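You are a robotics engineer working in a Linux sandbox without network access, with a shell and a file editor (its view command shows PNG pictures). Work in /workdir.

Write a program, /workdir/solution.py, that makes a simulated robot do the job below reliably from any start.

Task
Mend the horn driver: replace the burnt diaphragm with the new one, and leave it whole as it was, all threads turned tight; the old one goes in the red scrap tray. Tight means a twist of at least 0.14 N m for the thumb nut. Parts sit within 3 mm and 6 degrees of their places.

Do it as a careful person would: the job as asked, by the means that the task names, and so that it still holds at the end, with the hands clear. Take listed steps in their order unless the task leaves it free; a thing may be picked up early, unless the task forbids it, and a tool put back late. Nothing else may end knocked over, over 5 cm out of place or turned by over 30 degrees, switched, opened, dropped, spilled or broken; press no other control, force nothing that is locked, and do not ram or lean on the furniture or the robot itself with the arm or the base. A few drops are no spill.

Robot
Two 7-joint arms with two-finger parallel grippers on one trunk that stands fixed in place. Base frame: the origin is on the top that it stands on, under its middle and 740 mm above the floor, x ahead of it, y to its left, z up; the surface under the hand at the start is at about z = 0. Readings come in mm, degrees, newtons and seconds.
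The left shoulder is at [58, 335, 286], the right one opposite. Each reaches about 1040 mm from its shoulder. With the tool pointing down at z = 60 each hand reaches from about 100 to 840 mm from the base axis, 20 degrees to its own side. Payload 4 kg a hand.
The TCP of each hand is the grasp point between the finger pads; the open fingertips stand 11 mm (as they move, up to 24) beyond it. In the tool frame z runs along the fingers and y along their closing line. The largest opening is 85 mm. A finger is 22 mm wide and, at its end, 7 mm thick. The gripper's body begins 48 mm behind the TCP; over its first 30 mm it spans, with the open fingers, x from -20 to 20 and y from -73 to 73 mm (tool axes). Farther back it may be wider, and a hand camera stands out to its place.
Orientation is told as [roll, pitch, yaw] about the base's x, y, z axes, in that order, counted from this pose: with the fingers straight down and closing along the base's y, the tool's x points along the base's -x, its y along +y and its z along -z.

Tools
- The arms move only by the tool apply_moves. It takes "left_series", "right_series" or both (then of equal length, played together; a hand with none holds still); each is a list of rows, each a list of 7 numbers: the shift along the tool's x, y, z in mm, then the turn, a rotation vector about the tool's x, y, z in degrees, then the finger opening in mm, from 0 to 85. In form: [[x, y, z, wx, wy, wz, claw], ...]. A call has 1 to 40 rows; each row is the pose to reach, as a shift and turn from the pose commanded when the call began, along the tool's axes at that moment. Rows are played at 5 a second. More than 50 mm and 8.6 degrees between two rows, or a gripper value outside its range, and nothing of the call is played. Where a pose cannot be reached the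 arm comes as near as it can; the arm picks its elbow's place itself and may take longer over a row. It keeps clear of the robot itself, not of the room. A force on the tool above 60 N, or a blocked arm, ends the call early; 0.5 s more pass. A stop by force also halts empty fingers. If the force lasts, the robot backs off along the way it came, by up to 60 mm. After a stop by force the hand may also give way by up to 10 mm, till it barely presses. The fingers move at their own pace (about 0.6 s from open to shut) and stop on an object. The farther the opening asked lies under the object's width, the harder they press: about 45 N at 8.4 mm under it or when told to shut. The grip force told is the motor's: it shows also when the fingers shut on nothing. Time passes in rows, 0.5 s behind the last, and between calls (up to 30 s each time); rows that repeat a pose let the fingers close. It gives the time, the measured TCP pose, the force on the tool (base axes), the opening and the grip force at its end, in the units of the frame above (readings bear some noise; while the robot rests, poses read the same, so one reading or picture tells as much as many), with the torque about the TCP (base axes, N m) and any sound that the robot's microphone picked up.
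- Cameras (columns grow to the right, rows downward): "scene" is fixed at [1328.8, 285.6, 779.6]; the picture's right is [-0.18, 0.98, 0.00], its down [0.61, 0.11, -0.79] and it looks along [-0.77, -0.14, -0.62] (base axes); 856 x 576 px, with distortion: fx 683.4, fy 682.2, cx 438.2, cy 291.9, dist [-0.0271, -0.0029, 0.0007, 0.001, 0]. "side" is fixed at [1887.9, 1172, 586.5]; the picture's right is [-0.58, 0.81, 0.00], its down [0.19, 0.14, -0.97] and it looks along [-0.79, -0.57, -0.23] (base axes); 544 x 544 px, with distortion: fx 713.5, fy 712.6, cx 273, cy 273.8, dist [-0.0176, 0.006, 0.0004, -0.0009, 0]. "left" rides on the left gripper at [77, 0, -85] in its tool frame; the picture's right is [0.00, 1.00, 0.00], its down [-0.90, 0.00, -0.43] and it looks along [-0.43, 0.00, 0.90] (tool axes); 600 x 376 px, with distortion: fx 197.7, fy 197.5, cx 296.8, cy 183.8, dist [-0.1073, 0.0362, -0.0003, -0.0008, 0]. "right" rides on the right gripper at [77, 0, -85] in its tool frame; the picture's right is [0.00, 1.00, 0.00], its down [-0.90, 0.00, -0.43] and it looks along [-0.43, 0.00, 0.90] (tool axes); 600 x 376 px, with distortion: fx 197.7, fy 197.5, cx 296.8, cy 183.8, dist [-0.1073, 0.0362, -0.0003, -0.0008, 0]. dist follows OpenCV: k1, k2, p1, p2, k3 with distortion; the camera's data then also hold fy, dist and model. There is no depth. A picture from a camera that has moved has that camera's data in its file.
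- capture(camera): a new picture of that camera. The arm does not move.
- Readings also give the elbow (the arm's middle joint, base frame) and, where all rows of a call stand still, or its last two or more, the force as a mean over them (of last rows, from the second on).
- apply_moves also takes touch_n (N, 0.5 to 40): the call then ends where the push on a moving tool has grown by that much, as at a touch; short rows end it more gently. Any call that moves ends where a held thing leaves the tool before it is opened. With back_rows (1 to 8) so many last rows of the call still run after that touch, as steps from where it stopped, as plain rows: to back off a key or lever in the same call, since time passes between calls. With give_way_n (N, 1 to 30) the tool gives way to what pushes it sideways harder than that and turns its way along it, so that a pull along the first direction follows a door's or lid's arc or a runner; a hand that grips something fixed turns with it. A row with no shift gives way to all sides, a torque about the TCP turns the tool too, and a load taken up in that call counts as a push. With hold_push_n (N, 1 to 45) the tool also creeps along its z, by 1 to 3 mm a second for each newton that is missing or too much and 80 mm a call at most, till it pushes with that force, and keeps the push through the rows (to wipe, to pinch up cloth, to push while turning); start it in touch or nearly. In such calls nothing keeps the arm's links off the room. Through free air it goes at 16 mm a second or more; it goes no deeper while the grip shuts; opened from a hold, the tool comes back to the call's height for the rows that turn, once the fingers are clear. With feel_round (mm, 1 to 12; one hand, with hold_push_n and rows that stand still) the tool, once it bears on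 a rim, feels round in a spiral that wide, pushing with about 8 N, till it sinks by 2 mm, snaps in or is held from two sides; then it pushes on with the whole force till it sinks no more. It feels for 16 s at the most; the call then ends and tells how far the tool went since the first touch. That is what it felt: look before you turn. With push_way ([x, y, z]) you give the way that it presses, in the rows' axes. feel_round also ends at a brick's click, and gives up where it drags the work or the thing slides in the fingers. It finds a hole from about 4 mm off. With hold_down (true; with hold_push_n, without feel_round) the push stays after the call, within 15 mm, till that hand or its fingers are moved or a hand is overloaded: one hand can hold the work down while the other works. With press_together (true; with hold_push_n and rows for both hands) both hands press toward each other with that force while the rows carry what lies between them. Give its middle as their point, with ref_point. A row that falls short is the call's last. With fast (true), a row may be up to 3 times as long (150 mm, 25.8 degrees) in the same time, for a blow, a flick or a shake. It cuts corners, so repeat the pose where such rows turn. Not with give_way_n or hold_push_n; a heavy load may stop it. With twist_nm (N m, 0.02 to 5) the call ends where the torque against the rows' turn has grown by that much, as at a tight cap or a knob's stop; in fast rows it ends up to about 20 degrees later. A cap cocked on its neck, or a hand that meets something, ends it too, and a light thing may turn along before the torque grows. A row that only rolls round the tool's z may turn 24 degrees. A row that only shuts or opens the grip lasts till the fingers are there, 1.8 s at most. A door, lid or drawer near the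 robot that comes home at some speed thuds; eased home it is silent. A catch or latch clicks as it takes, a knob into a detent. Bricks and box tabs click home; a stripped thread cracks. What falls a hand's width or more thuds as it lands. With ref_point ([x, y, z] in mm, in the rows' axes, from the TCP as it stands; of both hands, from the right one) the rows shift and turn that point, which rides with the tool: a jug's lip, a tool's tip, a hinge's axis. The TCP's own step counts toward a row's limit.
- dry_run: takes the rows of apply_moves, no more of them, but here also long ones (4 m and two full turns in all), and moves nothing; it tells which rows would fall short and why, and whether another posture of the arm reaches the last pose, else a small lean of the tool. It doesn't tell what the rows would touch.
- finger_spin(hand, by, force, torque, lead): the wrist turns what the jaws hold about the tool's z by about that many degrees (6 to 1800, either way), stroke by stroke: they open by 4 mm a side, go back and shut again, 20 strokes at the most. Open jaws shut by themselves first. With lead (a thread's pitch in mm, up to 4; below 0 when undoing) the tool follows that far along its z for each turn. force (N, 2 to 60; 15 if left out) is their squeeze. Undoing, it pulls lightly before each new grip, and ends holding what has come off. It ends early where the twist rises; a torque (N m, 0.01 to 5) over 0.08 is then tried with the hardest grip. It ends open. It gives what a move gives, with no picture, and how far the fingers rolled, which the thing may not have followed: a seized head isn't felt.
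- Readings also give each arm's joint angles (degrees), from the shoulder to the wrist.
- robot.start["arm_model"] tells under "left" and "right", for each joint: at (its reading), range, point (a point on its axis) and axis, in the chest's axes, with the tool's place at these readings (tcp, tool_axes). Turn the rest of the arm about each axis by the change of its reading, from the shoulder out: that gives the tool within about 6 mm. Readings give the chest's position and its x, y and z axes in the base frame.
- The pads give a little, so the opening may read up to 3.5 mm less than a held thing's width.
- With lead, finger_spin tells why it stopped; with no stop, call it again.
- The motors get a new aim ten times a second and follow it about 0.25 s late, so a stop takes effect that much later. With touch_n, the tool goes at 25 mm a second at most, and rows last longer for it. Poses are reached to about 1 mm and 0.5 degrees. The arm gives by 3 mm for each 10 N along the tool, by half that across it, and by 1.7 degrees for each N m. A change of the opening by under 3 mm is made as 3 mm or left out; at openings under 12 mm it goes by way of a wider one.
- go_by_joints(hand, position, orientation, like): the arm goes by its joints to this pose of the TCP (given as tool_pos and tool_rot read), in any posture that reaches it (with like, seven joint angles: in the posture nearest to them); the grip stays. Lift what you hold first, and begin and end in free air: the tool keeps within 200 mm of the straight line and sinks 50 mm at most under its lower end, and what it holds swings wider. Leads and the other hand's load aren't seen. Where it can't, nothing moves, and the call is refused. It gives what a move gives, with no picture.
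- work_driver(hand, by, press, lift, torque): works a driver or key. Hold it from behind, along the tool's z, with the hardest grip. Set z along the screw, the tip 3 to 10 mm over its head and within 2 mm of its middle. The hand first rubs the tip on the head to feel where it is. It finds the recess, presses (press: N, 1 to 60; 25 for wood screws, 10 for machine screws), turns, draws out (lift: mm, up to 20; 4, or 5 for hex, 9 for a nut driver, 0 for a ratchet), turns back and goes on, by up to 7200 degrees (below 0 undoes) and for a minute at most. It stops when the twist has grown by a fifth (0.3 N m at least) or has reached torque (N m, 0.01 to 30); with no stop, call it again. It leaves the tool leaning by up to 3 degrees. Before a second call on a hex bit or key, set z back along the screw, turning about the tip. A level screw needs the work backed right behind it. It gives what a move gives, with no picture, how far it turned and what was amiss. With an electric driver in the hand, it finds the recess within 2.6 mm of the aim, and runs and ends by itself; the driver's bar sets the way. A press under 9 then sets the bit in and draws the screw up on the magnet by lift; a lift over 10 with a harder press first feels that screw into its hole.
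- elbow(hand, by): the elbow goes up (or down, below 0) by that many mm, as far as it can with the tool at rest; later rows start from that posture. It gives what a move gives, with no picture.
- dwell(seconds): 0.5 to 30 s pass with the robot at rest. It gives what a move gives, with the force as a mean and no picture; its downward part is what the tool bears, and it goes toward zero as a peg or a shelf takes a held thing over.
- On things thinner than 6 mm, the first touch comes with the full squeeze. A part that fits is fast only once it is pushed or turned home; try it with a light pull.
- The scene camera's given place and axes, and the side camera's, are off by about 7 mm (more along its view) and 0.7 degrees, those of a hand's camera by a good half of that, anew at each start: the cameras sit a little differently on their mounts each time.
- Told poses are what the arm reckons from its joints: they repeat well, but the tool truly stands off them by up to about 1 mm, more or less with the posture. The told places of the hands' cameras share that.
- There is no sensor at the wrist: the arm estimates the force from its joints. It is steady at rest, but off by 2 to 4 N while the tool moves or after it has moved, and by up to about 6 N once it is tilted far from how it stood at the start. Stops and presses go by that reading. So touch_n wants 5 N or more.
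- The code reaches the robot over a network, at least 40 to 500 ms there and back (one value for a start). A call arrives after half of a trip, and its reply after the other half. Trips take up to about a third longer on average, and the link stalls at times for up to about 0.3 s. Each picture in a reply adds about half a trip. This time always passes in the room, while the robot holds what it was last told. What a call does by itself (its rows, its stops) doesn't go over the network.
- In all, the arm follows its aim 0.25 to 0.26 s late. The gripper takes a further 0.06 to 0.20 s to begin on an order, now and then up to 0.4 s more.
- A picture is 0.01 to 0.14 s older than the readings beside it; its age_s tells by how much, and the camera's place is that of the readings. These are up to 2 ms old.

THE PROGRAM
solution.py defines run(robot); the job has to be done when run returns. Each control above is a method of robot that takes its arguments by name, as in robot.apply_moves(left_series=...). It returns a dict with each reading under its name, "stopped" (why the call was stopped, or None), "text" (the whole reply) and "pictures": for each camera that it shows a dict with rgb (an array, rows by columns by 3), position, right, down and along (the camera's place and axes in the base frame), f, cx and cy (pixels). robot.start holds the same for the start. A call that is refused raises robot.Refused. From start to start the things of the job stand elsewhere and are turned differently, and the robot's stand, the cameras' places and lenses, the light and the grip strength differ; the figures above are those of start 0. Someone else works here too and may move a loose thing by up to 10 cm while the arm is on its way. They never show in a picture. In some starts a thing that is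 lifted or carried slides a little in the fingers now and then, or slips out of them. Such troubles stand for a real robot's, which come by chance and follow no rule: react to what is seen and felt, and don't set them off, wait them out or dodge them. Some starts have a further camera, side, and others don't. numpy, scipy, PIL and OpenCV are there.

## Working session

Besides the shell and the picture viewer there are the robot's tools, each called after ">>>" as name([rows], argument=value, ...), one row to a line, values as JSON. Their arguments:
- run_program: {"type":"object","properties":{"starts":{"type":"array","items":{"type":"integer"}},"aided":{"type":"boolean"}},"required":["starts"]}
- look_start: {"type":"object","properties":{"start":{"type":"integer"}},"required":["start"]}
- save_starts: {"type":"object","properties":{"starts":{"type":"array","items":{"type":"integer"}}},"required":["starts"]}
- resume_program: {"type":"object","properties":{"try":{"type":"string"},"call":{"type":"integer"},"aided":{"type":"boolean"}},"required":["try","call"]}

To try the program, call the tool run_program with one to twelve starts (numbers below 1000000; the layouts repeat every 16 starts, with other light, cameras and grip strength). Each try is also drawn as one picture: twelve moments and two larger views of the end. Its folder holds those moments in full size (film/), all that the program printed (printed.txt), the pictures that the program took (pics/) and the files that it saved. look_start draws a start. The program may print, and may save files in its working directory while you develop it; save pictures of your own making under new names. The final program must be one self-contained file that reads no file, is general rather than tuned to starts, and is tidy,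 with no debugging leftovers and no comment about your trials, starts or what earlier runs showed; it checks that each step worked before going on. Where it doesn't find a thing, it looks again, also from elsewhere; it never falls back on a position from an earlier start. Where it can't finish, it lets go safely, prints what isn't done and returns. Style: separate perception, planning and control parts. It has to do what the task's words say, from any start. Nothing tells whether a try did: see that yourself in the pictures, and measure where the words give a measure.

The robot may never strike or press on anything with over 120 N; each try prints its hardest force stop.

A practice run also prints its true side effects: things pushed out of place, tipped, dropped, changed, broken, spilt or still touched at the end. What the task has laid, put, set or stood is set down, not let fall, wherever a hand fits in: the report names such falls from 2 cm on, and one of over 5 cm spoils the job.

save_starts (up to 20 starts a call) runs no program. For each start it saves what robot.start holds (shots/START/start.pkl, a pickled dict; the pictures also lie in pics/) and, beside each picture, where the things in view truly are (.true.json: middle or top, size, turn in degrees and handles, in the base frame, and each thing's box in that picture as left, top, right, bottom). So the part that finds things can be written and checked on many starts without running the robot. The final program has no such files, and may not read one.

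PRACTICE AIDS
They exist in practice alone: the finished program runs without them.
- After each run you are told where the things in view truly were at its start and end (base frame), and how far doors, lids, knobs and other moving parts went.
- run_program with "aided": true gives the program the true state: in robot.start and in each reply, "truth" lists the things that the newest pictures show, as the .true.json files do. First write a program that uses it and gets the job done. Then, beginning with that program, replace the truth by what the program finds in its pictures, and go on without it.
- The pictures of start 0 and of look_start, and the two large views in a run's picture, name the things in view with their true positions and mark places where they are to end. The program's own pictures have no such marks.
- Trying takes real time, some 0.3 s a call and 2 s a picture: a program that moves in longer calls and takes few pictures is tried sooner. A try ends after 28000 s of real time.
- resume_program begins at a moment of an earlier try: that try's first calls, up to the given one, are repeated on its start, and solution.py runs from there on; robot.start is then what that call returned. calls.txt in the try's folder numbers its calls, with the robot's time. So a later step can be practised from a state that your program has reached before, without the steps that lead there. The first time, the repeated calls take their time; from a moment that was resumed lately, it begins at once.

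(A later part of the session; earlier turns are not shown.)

View /workdir/runs/033_start156/film.png

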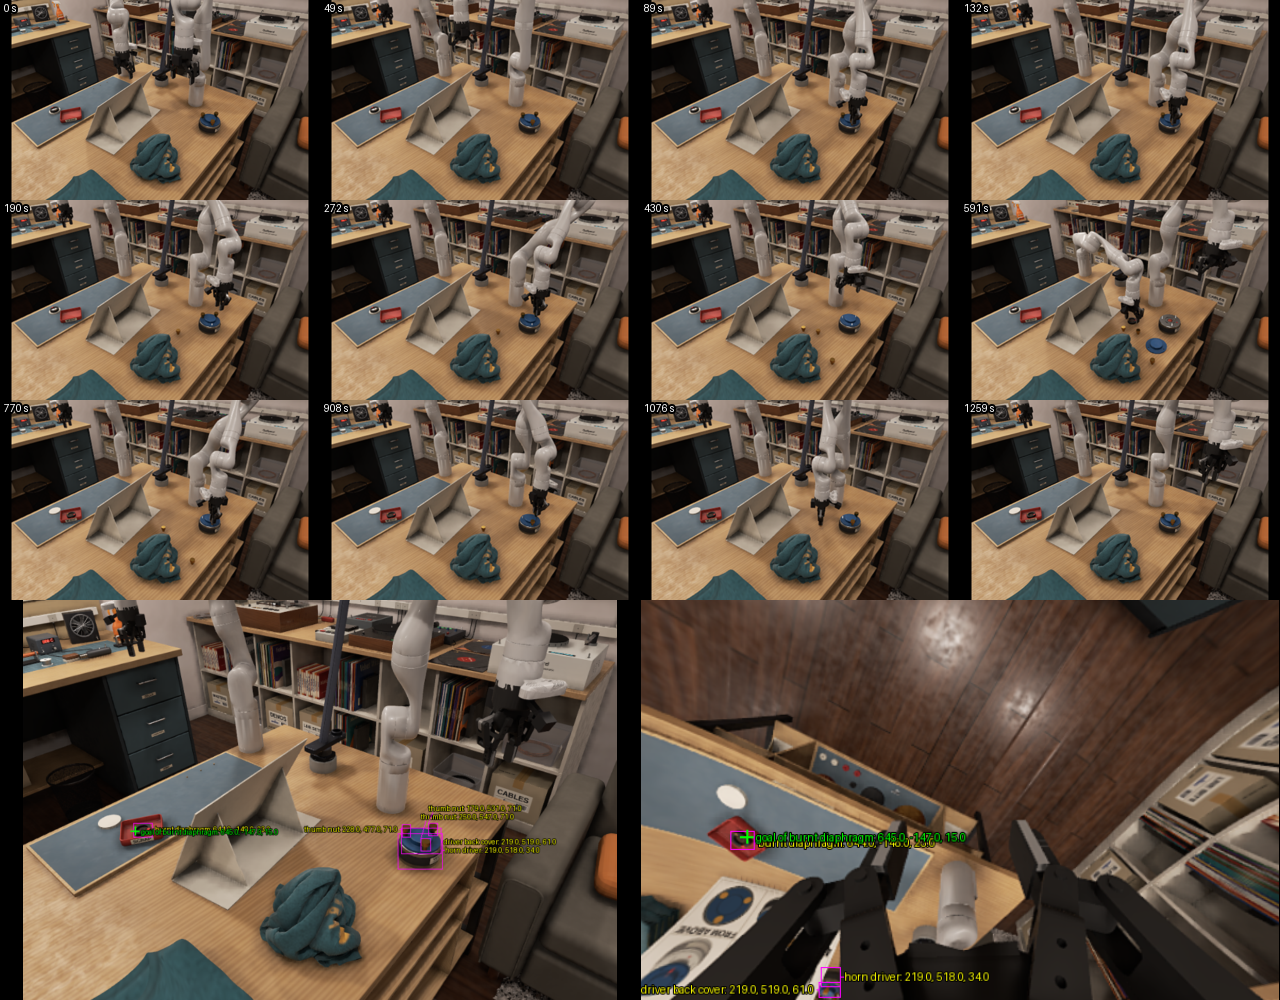

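```bash
cd /workdir && cmp solution.py dev/final_033.py && echo same && wc -l solution.py && python3 dev/lint.py; grep -nE "open\(|pickle|np\.load|imread|imwrite|truth|start [0-9]|run 0|TODO|debug" solution.py | head -20; sed -n 1,60p solution.py
```

```text
same
2200 solution.py
unused def run
unused arg edges eye
"""Mend the horn driver: swap its burnt diaphragm for the new one and close it up tight.

Parts: geometry, perception, planning, control and the job. Units are mm, degrees and newtons.
"""
from contextlib import suppress
from copy import copy
from dataclasses import dataclass, replace
from itertools import product

import cv2
import numpy as np
from scipy import ndimage
from scipy.optimize import least_squares
from scipy.spatial import KDTree
from scipy.spatial.transform import Rotation


class Trouble(Exception):
    """A step did not work; the message says which and how."""


class Hindered(Trouble):
    """A hand did not get to where it was to go."""


# ======================================================================================
# Geometry
# ======================================================================================

UP = np.array([0.0, 0.0, 1.0])
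TOOL_DOWN = np.diag([-1.0, 1.0, -1.0])


def turn(rotvec):
    return Rotation.from_rotvec(rotvec, degrees=True).as_matrix()


def rotvec(matrix):
    return Rotation.from_matrix(matrix).as_rotvec(degrees=True)


def wrap(angle, period=360.0):
    return (angle + period / 2) % period - period / 2


def polar(radius, angle, z=0.0):
    a = np.radians(angle)
    return np.stack(np.broadcast_arrays(radius * np.cos(a), radius * np.sin(a), z), -1)


def bearing(vector):
    vector = np.asarray(vector)
    return np.degrees(np.arctan2(vector[..., 1], vector[..., 0]))


def length(vector):
    return np.linalg.norm(vector, axis=-1)


def span(a, b):
```

```bash
cd /workdir && for s in 147 148 149 150 151 152 153 154 155 156; do echo "== $s"; tail -n 25 runs/033_start$s/printed.txt; done
```

```text
== 147
the burnt diaphragm slipped out of the fingers; trying again
the new diaphragm has shifted in the fingers; trying again
the thumb nut 3 slipped out of the fingers; trying again
The horn driver is mended.
== 148
The horn driver is mended.
== 149
The horn driver is mended.
== 150
the thumb nut 1 slipped out of the fingers; trying again
the new diaphragm slipped out of the fingers; trying again
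The horn driver is mended.
== 151
The horn driver is mended.
== 152
the new diaphragm has shifted in the fingers; trying again
the thumb nut 2 slipped out of the fingers; trying again
the thumb nut 3 slipped out of the fingers; trying again
The horn driver is mended.
== 153
the thumb nut 1 has shifted in the fingers; trying again
the thumb nut 2 slipped out of the fingers; trying again
The horn driver is mended.
== 154
The horn driver is mended.
== 155
The horn driver is mended.
== 156
the cover slipped out of the fingers; trying again
the cover slipped out of the fingers; trying again
the burnt diaphragm slipped out of the fingers; trying again
the thumb nut 3 slipped out of the fingers; trying again
The horn driver is mended.
```

```bash
cd /workdir && grep -n -A12 "def edges" solution.py; grep -n "\.edges(" solution.py
```

```text
161:    def edges(self, eye):
162-        """Samples of the edges that show from eye: points, tangents and outward directions."""
163-        angles = np.linspace(0, 360, int(np.clip(4 * self.radius, 20, 120)), endpoint=False)
164-        radial, along = polar(1, angles), polar(1, angles + 90)
165-        if self.foot == self.top or self.cue == 'steel':
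166-            return self.rim(angles, self.top), along, radial
167-        centre = np.array([self.x, self.y, (self.foot + self.top) / 2])
168-        flank_seen = ((eye - self.rim(angles, 0)) * radial).sum(1) > 0
169-        pieces = []
170-        for z, end_seen in ((self.top, eye[2] > self.top), (self.foot, eye[2] < self.foot)):
171-            keep = flank_seen != end_seen
172-            pieces.append((self.rim(angles[keep], z), along[keep], self.rim(angles[keep], z) - centre))
173-        if span(eye, centre) > self.radius:
--
187:    def edges(self, eye):
188-        pieces = []
189-        for k in range(4):
190-            outward, along = polar(1, 90.0 * k), polar(1, 90.0 * k + 90)
191-            steps = np.linspace(-0.65, 0.65, 6 + int(self.radius / 3))[:, None] * self.half_sides[1 - k % 2]
192-            points = outward * self.half_sides[k % 2] + steps * along + [self.x, self.y, self.top]
193-            pieces.append((points, 0 * points + along, 0 * points + outward))
194-        return tuple(np.concatenate(column) for column in zip(*pieces))
195-
196-
197-@dataclass(frozen=True)
198-class Kind:
199-    """Shape of a part (origin: the middle of its foot) and how the fingers take it."""
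459:        points, tangents, outward = one.edges(eye)
```

>>> run_program(starts=[157,158,159,160,161,162])

```text
start 157: the program ran to its end; ended at 1522 s after 524 calls; force stops 0; side effects: none; picture: runs/034_start157/film.png
truly, at the start (base frame, mm): horn driver middle [421.0, 351.0, 34.0], turned 122.0 degrees; new diaphragm middle [691.0, -216.0, 27.0], turned -1.0 degrees; driver back cover middle [421.0, 351.0, 62.0], turned 122.0 degrees; thumb nut middle [385.0, 329.0, 71.0], turned 122.0 degrees; thumb nut middle [458.0, 331.0, 71.0], turned 122.0 degrees; thumb nut middle [419.0, 393.0, 71.0], turned 122.0 degrees; red scrap tray top [813.0, -107.0, 15.0], turned -1.0 degrees; horn driver leaflet middle [515.0, 139.0, 133.0], turned -5.0 degrees; teal tour t-shirt middle [634.0, 449.0, 41.0], its own corners (two of the hem, then the upper outer ends) [[590.0, 313.0, 2.0], [616.0, 449.0, 1.0], [711.0, 363.0, 3.0], [555.0, 379.0, 1.0]], the middle of its top edge [643.0, 588.0, 9.0], 13% lying open; horn driver work board middle [532.0, -154.0, 10.0], turned -1.0 degrees
truly, at the end (base frame, mm): horn driver middle [420.0, 350.0, 34.0], turned 124.0 degrees; new diaphragm middle [420.0, 350.0, 59.0], turned 123.0 degrees; driver back cover middle [420.0, 350.0, 61.0], turned 124.0 degrees; thumb nut middle [385.0, 327.0, 71.0], turned -176.0 degrees; thumb nut middle [457.0, 332.0, 71.0], turned 119.0 degrees; thumb nut middle [417.0, 392.0, 71.0], turned 36.0 degrees; burnt diaphragm middle [812.0, -107.0, 23.0], turned -105.0 degrees; red scrap tray top [813.0, -107.0, 15.0], turned -1.0 degrees
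The horn driver is mended.

start 158: the program ran to its end; ended at 1357 s after 473 calls; force stops 0; side effects: none; picture: runs/034_start158/film.png
truly, at the start (base frame, mm): horn driver middle [463.0, 270.0, 34.0], turned -127.0 degrees; new diaphragm middle [798.0, -512.0, 27.0], turned -3.0 degrees; driver back cover middle [463.0, 270.0, 62.0], turned -127.0 degrees; thumb nut middle [496.0, 245.0, 71.0], turned -127.0 degrees; thumb nut middle [468.0, 312.0, 71.0], turned -127.0 degrees; thumb nut middle [424.0, 254.0, 71.0], turned -127.0 degrees; red scrap tray top [706.0, -334.0, 15.0], turned -78.0 degrees; horn driver leaflet middle [627.0, -60.0, 133.0], turned -3.0 degrees; teal tour t-shirt middle [684.0, 199.0, 41.0], its own corners (two of the hem, then the upper outer ends) [[640.0, 63.0, 2.0], [666.0, 199.0, 1.0], [761.0, 113.0, 3.0], [605.0, 129.0, 1.0]], the middle of its top edge [693.0, 338.0, 9.0], 13% lying open
truly, at the end (base frame, mm): horn driver middle [461.0, 269.0, 34.0], turned -126.0 degrees; new diaphragm middle [461.0, 270.0, 59.0], turned -127.0 degrees; driver back cover middle [462.0, 269.0, 61.0], turned -127.0 degrees; thumb nut middle [495.0, 245.0, 71.0], turned -151.0 degrees; thumb nut middle [466.0, 311.0, 71.0], turned -43.0 degrees; thumb nut middle [423.0, 252.0, 71.0], turned 79.0 degrees; burnt diaphragm middle [706.0, -335.0, 23.0], turned -153.0 degrees; red scrap tray top [706.0, -334.0, 15.0], turned -78.0 degrees
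the thumb nut 3 slipped out of the fingers; trying again
The horn driver is mended.

start 159: the program ran to its end; ended at 1135 s after 427 calls; force stops 0; side effects: none; picture: runs/034_start159/film.png
truly, at the start (base frame, mm): horn driver middle [405.0, 415.0, 34.0], turned 149.0 degrees; new diaphragm middle [710.0, -243.0, 27.0], turned -5.0 degrees; driver back cover middle [405.0, 415.0, 62.0], turned 149.0 degrees; thumb nut middle [383.0, 379.0, 71.0], turned 149.0 degrees; thumb nut middle [447.0, 415.0, 71.0], turned 149.0 degrees; thumb nut middle [384.0, 452.0, 71.0], turned 149.0 degrees; red scrap tray top [747.0, -96.0, 15.0], turned -42.0 degrees; horn driver leaflet middle [594.0, 146.0, 133.0], turned 4.0 degrees; horn driver work board middle [556.0, -169.0, 10.0], turned -5.0 degrees; teal tour t-shirt middle [734.0, 449.0, 41.0], its own corners (two of the hem, then the upper outer ends) [[690.0, 313.0, 2.0], [716.0, 449.0, 1.0], [811.0, 363.0, 3.0], [655.0, 379.0, 1.0]], the middle of its top edge [743.0, 588.0, 9.0], 13% lying open
truly, at the end (base frame, mm): horn driver middle [404.0, 416.0, 34.0], turned 150.0 degrees; new diaphragm middle [403.0, 416.0, 59.0], turned 149.0 degrees; driver back cover middle [403.0, 416.0, 61.0], turned 149.0 degrees; thumb nut middle [383.0, 379.0, 71.0], turned -155.0 degrees; thumb nut middle [446.0, 416.0, 71.0], turned -128.0 degrees; thumb nut middle [383.0, 452.0, 71.0], turned -122.0 degrees; burnt diaphragm middle [747.0, -96.0, 23.0], turned 94.0 degrees; red scrap tray top [747.0, -96.0, 15.0], turned -42.0 degrees
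the cover slipped out of the fingers; trying again
The horn driver is mended.

start 160: the program ran to its end; ended at 1234 s after 420 calls; force stops 0; side effects: none; picture: runs/034_start160/film.png
truly, at the start (base frame, mm): horn driver middle [362.0, 375.0, 34.0], turned 144.0 degrees; new diaphragm middle [733.0, -318.0, 27.0], turned -1.0 degrees; driver back cover middle [362.0, 375.0, 62.0], turned 144.0 degrees; thumb nut middle [337.0, 341.0, 71.0], turned 144.0 degrees; thumb nut middle [404.0, 370.0, 71.0], turned 144.0 degrees; thumb nut middle [345.0, 413.0, 71.0], turned 144.0 degrees; red scrap tray top [766.0, -183.0, 15.0], turned -2.0 degrees; horn driver leaflet middle [606.0, 76.0, 133.0], turned 4.0 degrees; horn driver work board middle [574.0, -255.0, 10.0], turned -1.0 degrees
truly, at the end (base frame, mm): horn driver middle [361.0, 374.0, 34.0], turned 142.0 degrees; new diaphragm middle [362.0, 374.0, 59.0], turned 143.0 degrees; driver back cover middle [361.0, 374.0, 61.0], turned 142.0 degrees; thumb nut middle [335.0, 341.0, 71.0], turned -152.0 degrees; thumb nut middle [402.0, 369.0, 71.0], turned -101.0 degrees; thumb nut middle [345.0, 413.0, 71.0], turned 78.0 degrees; burnt diaphragm middle [767.0, -184.0, 23.0], turned 131.0 degrees; red scrap tray top [767.0, -183.0, 15.0], turned -2.0 degrees
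The horn driver is mended.

start 161: the program ran to its end; ended at 1188 s after 391 calls; force stops 0; side effects: none; picture: runs/034_start161/film.png
truly, at the start (base frame, mm): horn driver middle [294.0, 242.0, 34.0], turned 108.0 degrees; new diaphragm middle [721.0, -423.0, 27.0], turned 4.0 degrees; driver back cover middle [294.0, 242.0, 62.0], turned 108.0 degrees; thumb nut middle [254.0, 230.0, 71.0], turned 108.0 degrees; thumb nut middle [325.0, 214.0, 71.0], turned 108.0 degrees; thumb nut middle [303.0, 284.0, 71.0], turned 108.0 degrees; red scrap tray top [700.0, -285.0, 15.0], turned -179.0 degrees; horn driver leaflet middle [656.0, -33.0, 133.0], turned -2.0 degrees; teal tour t-shirt middle [734.0, 249.0, 41.0], its own corners (two of the hem, then the upper outer ends) [[690.0, 113.0, 2.0], [716.0, 249.0, 1.0], [811.0, 163.0, 3.0], [655.0, 179.0, 1.0]], the middle of its top edge [743.0, 388.0, 9.0], 13% lying open
truly, at the end (base frame, mm): horn driver middle [295.0, 243.0, 34.0], turned 108.0 degrees; new diaphragm middle [295.0, 243.0, 59.0], turned 108.0 degrees; driver back cover middle [295.0, 244.0, 61.0], turned 108.0 degrees; thumb nut middle [255.0, 230.0, 71.0], turned -175.0 degrees; thumb nut middle [326.0, 214.0, 71.0], turned 179.0 degrees; thumb nut middle [304.0, 284.0, 71.0], turned -21.0 degrees; burnt diaphragm middle [701.0, -286.0, 23.0], turned 107.0 degrees; red scrap tray top [700.0, -285.0, 15.0], turned -179.0 degrees
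The horn driver is mended.

start 162: the program ran to its end; ended at 1189 s after 420 calls; force stops 0; side effects: none; picture: runs/034_start162/film.png
truly, at the start (base frame, mm): horn driver middle [333.0, 396.0, 34.0], turned 174.0 degrees; new diaphragm middle [696.0, -240.0, 27.0], turned -3.0 degrees; driver back cover middle [333.0, 396.0, 62.0], turned 174.0 degrees; thumb nut middle [328.0, 354.0, 71.0], turned 174.0 degrees; thumb nut middle [371.0, 413.0, 71.0], turned 174.0 degrees; thumb nut middle [299.0, 421.0, 71.0], turned 174.0 degrees; red scrap tray top [677.0, -115.0, 15.0], turned -62.0 degrees; horn driver leaflet middle [532.0, 141.0, 133.0], turned 7.0 degrees; teal tour t-shirt middle [584.0, 449.0, 41.0], its own corners (two of the hem, then the upper outer ends) [[540.0, 313.0, 2.0], [566.0, 449.0, 1.0], [661.0, 363.0, 3.0], [505.0, 379.0, 1.0]], the middle of its top edge [593.0, 588.0, 9.0], 13% lying open; horn driver work board middle [539.0, -172.0, 10.0], turned -3.0 degrees; scrap tray middle [677.0, -115.0, 24.0], turned -62.0 degrees
truly, at the end (base frame, mm): horn driver middle [332.0, 396.0, 34.0], turned 173.0 degrees; new diaphragm middle [332.0, 396.0, 59.0], turned 173.0 degrees; driver back cover middle [333.0, 397.0, 61.0], turned 173.0 degrees; thumb nut middle [327.0, 354.0, 71.0], turned -124.0 degrees; thumb nut middle [371.0, 412.0, 71.0], turned -79.0 degrees; thumb nut middle [299.0, 422.0, 71.0], turned -82.0 degrees; burnt diaphragm middle [677.0, -114.0, 23.0], turned 176.0 degrees; red scrap tray top [677.0, -115.0, 15.0], turned -62.0 degrees
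The horn driver is mended.
```

View /workdir/runs/034_start157/film.png

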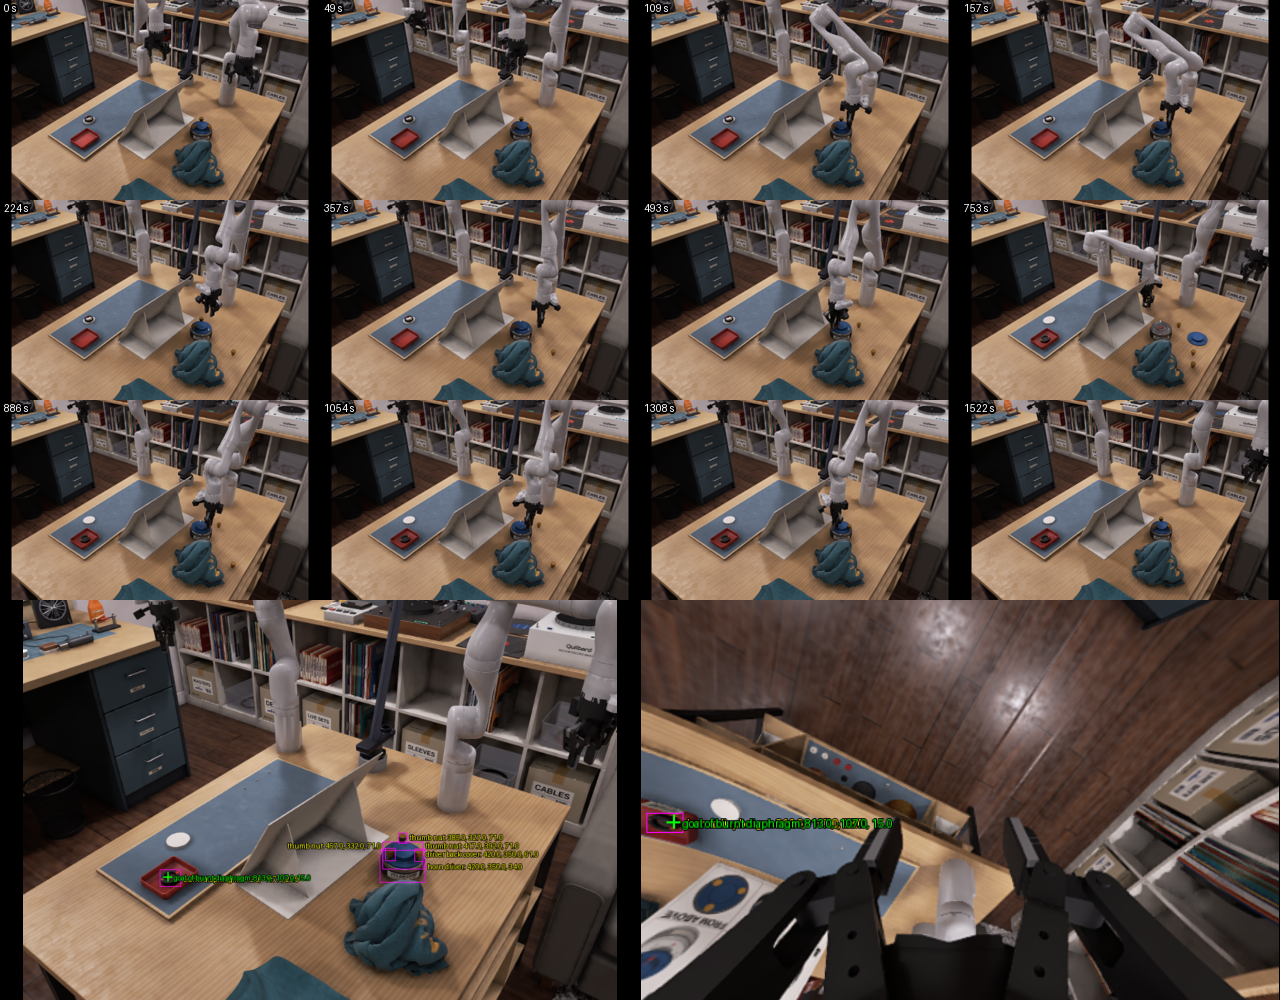

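View /workdir/runs/034_start158/film.png

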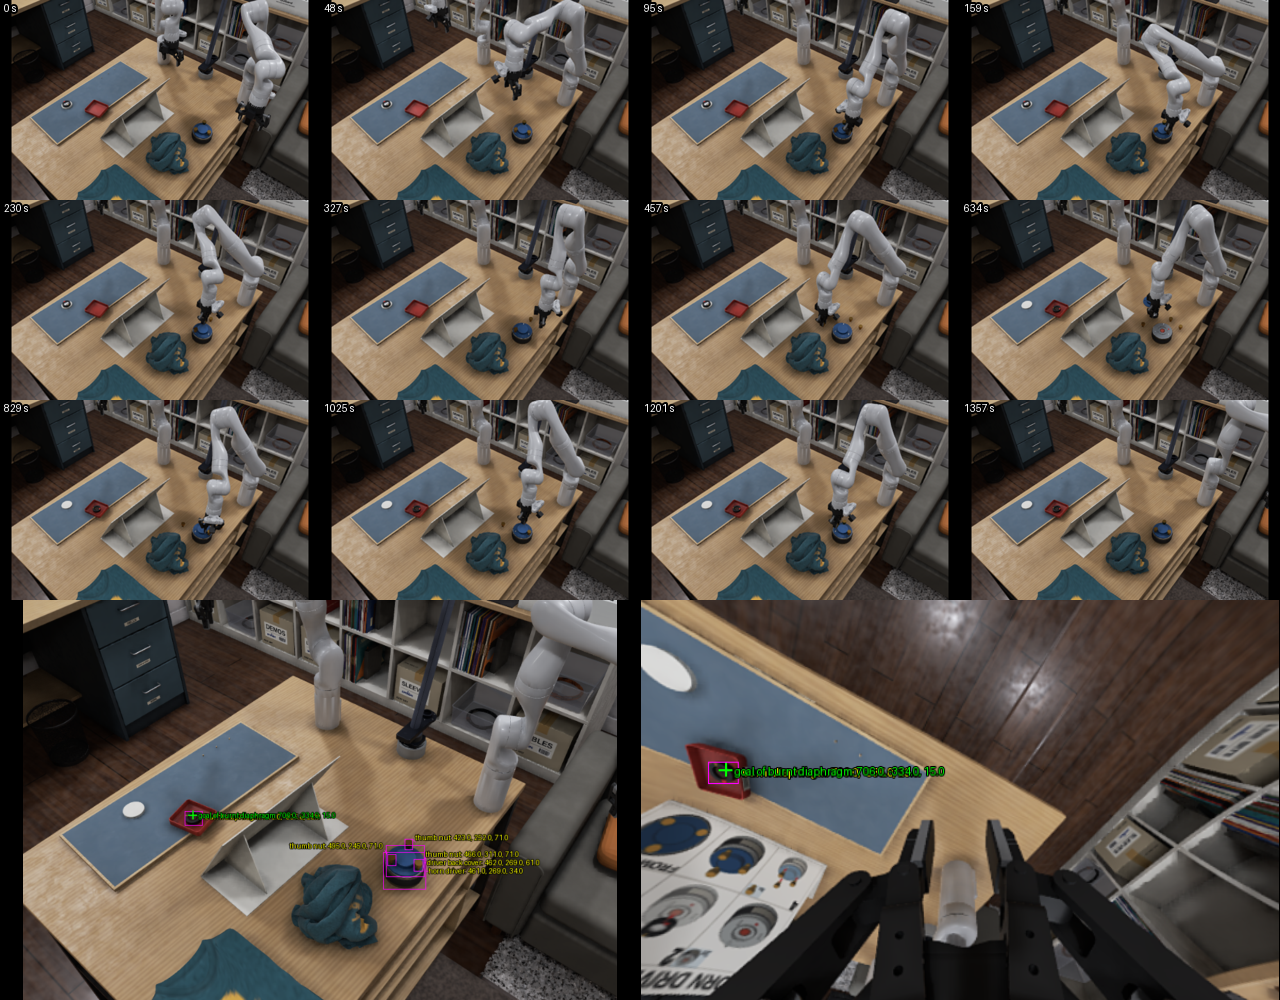

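View /workdir/runs/034_start159/film.png

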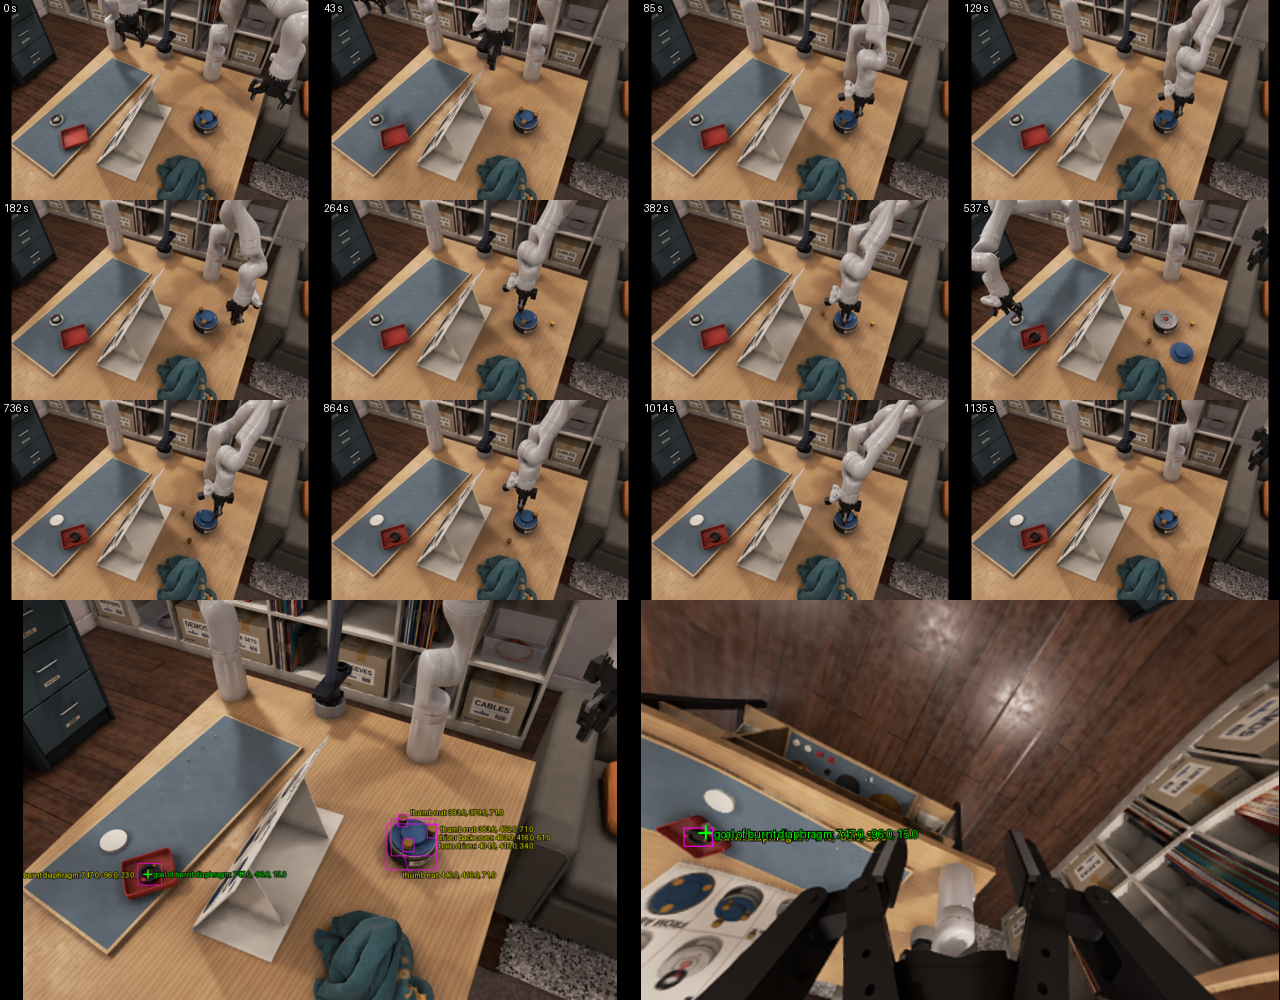

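View /workdir/runs/034_start160/film.png

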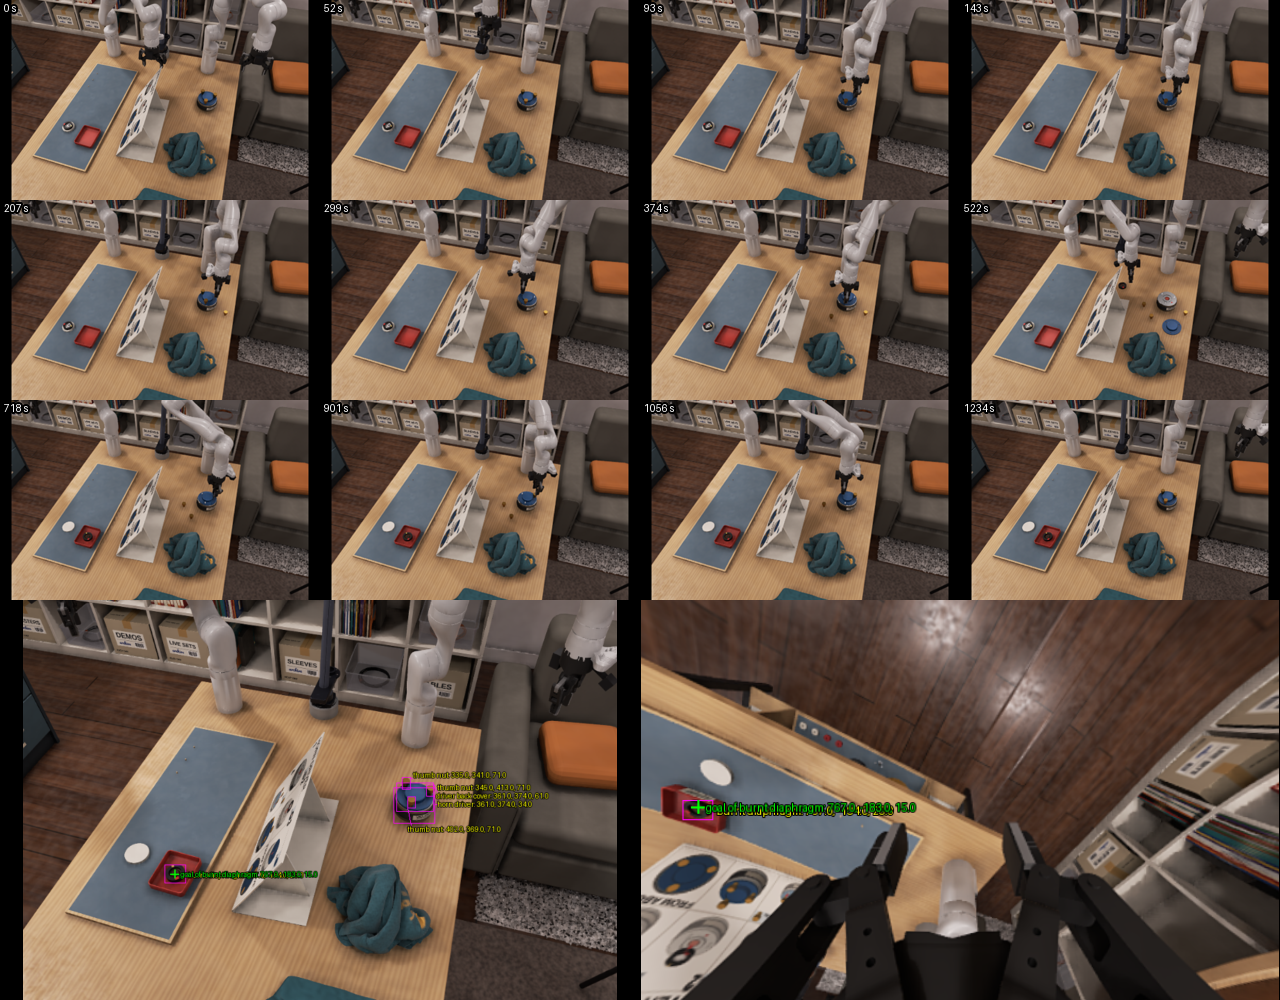

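View /workdir/runs/034_start161/film.png

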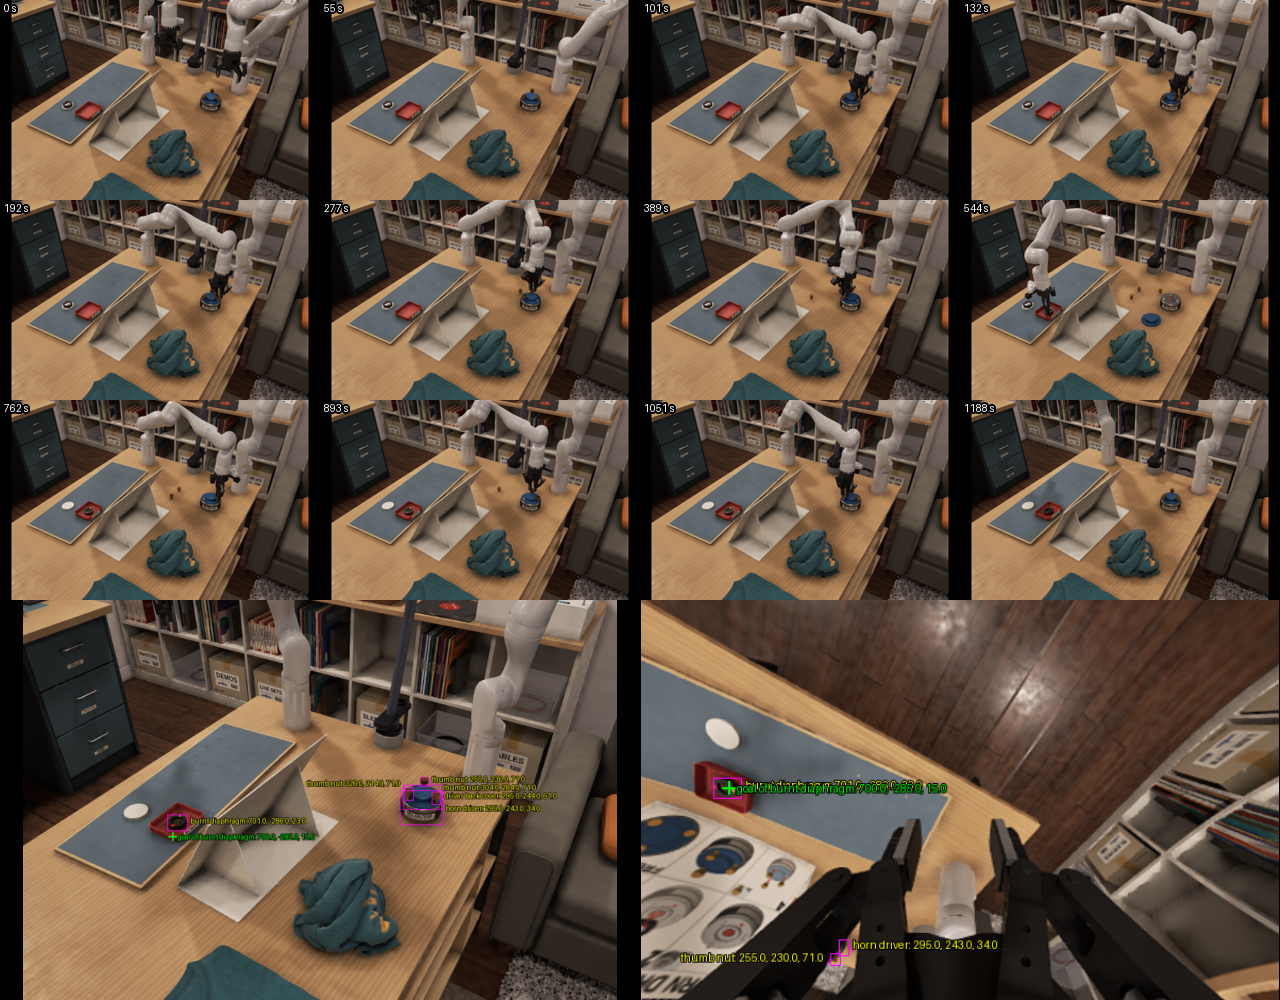

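View /workdir/runs/034_start162/film.png

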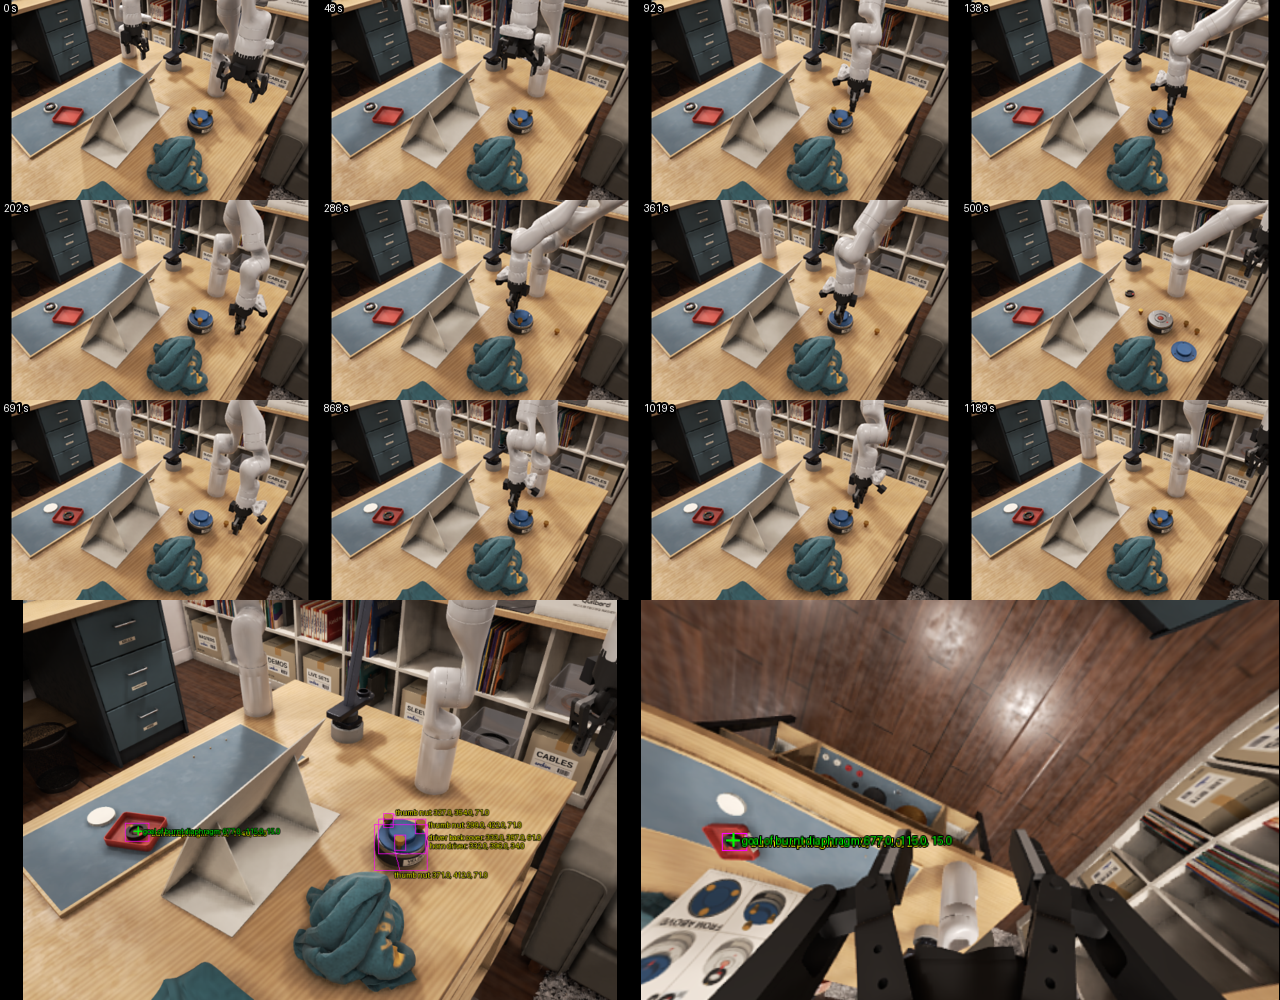

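```bash
cd /workdir && ls runs/034_start157 && for s in 157 158 159 160 161 162; do echo "== $s"; grep -c finger_spin runs/034_start$s/calls.txt; grep finger_spin runs/034_start$s/calls.txt | tail -n 12 | cut -c1-260; done; grep -n -i -B2 -A32 "def tighten" solution.py
```

```text
calls.txt
film
film.png
pics
printed.txt
solution.py
== 157
19
402 1082.5 s finger_spin
449 1223.1 s finger_spin
451 1242.3 s finger_spin
453 1256.3 s finger_spin
500 1395.2 s finger_spin
502 1414.5 s finger_spin
504 1429.3 s finger_spin
506 1440.9 s finger_spin
508 1457.2 s finger_spin
510 1468.7 s finger_spin
512 1483.7 s finger_spin
514 1496.6 s finger_spin
== 158
10
307 807.9 s finger_spin
309 829.4 s finger_spin
311 843.0 s finger_spin
386 1059.5 s finger_spin
388 1079.5 s finger_spin
390 1094.2 s finger_spin
392 1107.7 s finger_spin
460 1301.2 s finger_spin
462 1321.6 s finger_spin
464 1335.7 s finger_spin
== 159
9
326 776.4 s finger_spin
328 795.5 s finger_spin
330 810.5 s finger_spin
371 931.5 s finger_spin
373 949.4 s finger_spin
375 963.6 s finger_spin
414 1079.3 s finger_spin
416 1099.2 s finger_spin
418 1113.8 s finger_spin
== 160
14
312 823.6 s finger_spin
314 838.2 s finger_spin
316 853.4 s finger_spin
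318 867.8 s finger_spin
320 882.2 s finger_spin
322 895.3 s finger_spin
362 1023.6 s finger_spin
364 1041.7 s finger_spin
366 1055.9 s finger_spin
407 1178.0 s finger_spin
409 1198.1 s finger_spin
411 1212.0 s finger_spin
== 161
13
282 761.9 s finger_spin
284 776.4 s finger_spin
286 789.2 s finger_spin
327 910.8 s finger_spin
329 930.3 s finger_spin
331 945.5 s finger_spin
333 969.2 s finger_spin
335 993.4 s finger_spin
337 1007.0 s finger_spin
378 1132.2 s finger_spin
380 1151.9 s finger_spin
382 1165.6 s finger_spin
== 162
10
318 804.9 s finger_spin
320 823.8 s finger_spin
322 837.6 s finger_spin
362 962.5 s finger_spin
364 982.1 s finger_spin
366 998.8 s finger_spin
368 1012.3 s finger_spin
407 1134.1 s finger_spin
409 1153.8 s finger_spin
411 1167.3 s finger_spin
2037-        self.regrip(hand, nut, low - high)
2038-
2039:    def tighten(self, hand, nut, low, high):
2040-        """Run a gripped nut down, and turn it home until it holds the twist twice in a row."""
2041-        held, resists = 0, False
2042-        while held < 2 and nut.turned > -THREAD_TURN / 2:
2043-            start = hand.pose[3]
2044-            if resists or nut.turned < start - low + 120:
2045-                resists = hand.spin(start - low, np.interp(nut.turned, (-600, -300), self.TIGHT_TWIST))
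2046-                held = (held + 1 if start - hand.pose[3] < 20 else 1) * resists
2047-            else:
2048-                resists = bool(hand.roll(start - low, twist_nm=0.4))
2049-            nut.turned -= start - hand.pose[3]
2050-            if held < 2:
2051-                self.regrip(hand, nut, hand.pose[3] - high)
2052-        hand.let_go()
2053-        if held < 2 or nut.turned > THREAD_TURN / 4:
2054-            nut.turned = nut.turned if held else THREAD_TURN
2055-            self.unscrew(nut)
2056-            raise Trouble(f'{nut.name} did not run down its thread')
2057-        nut.turned = 0.0
2058-
2059-
2060-# ======================================================================================
2061-# The job: its steps
2062-# ======================================================================================
2063-
2064-class Repair:
2065-    """The steps of the repair. Each can be begun again from whatever state it was left in."""
2066-    TRIES = 8
2067-
2068-    def __init__(self, arms):
2069-        self.arms, self.sight = arms, Sight(arms)
2070-        self.handling = Handling(arms, self.sight)
2071-        self.planner = self.sight.planner
```

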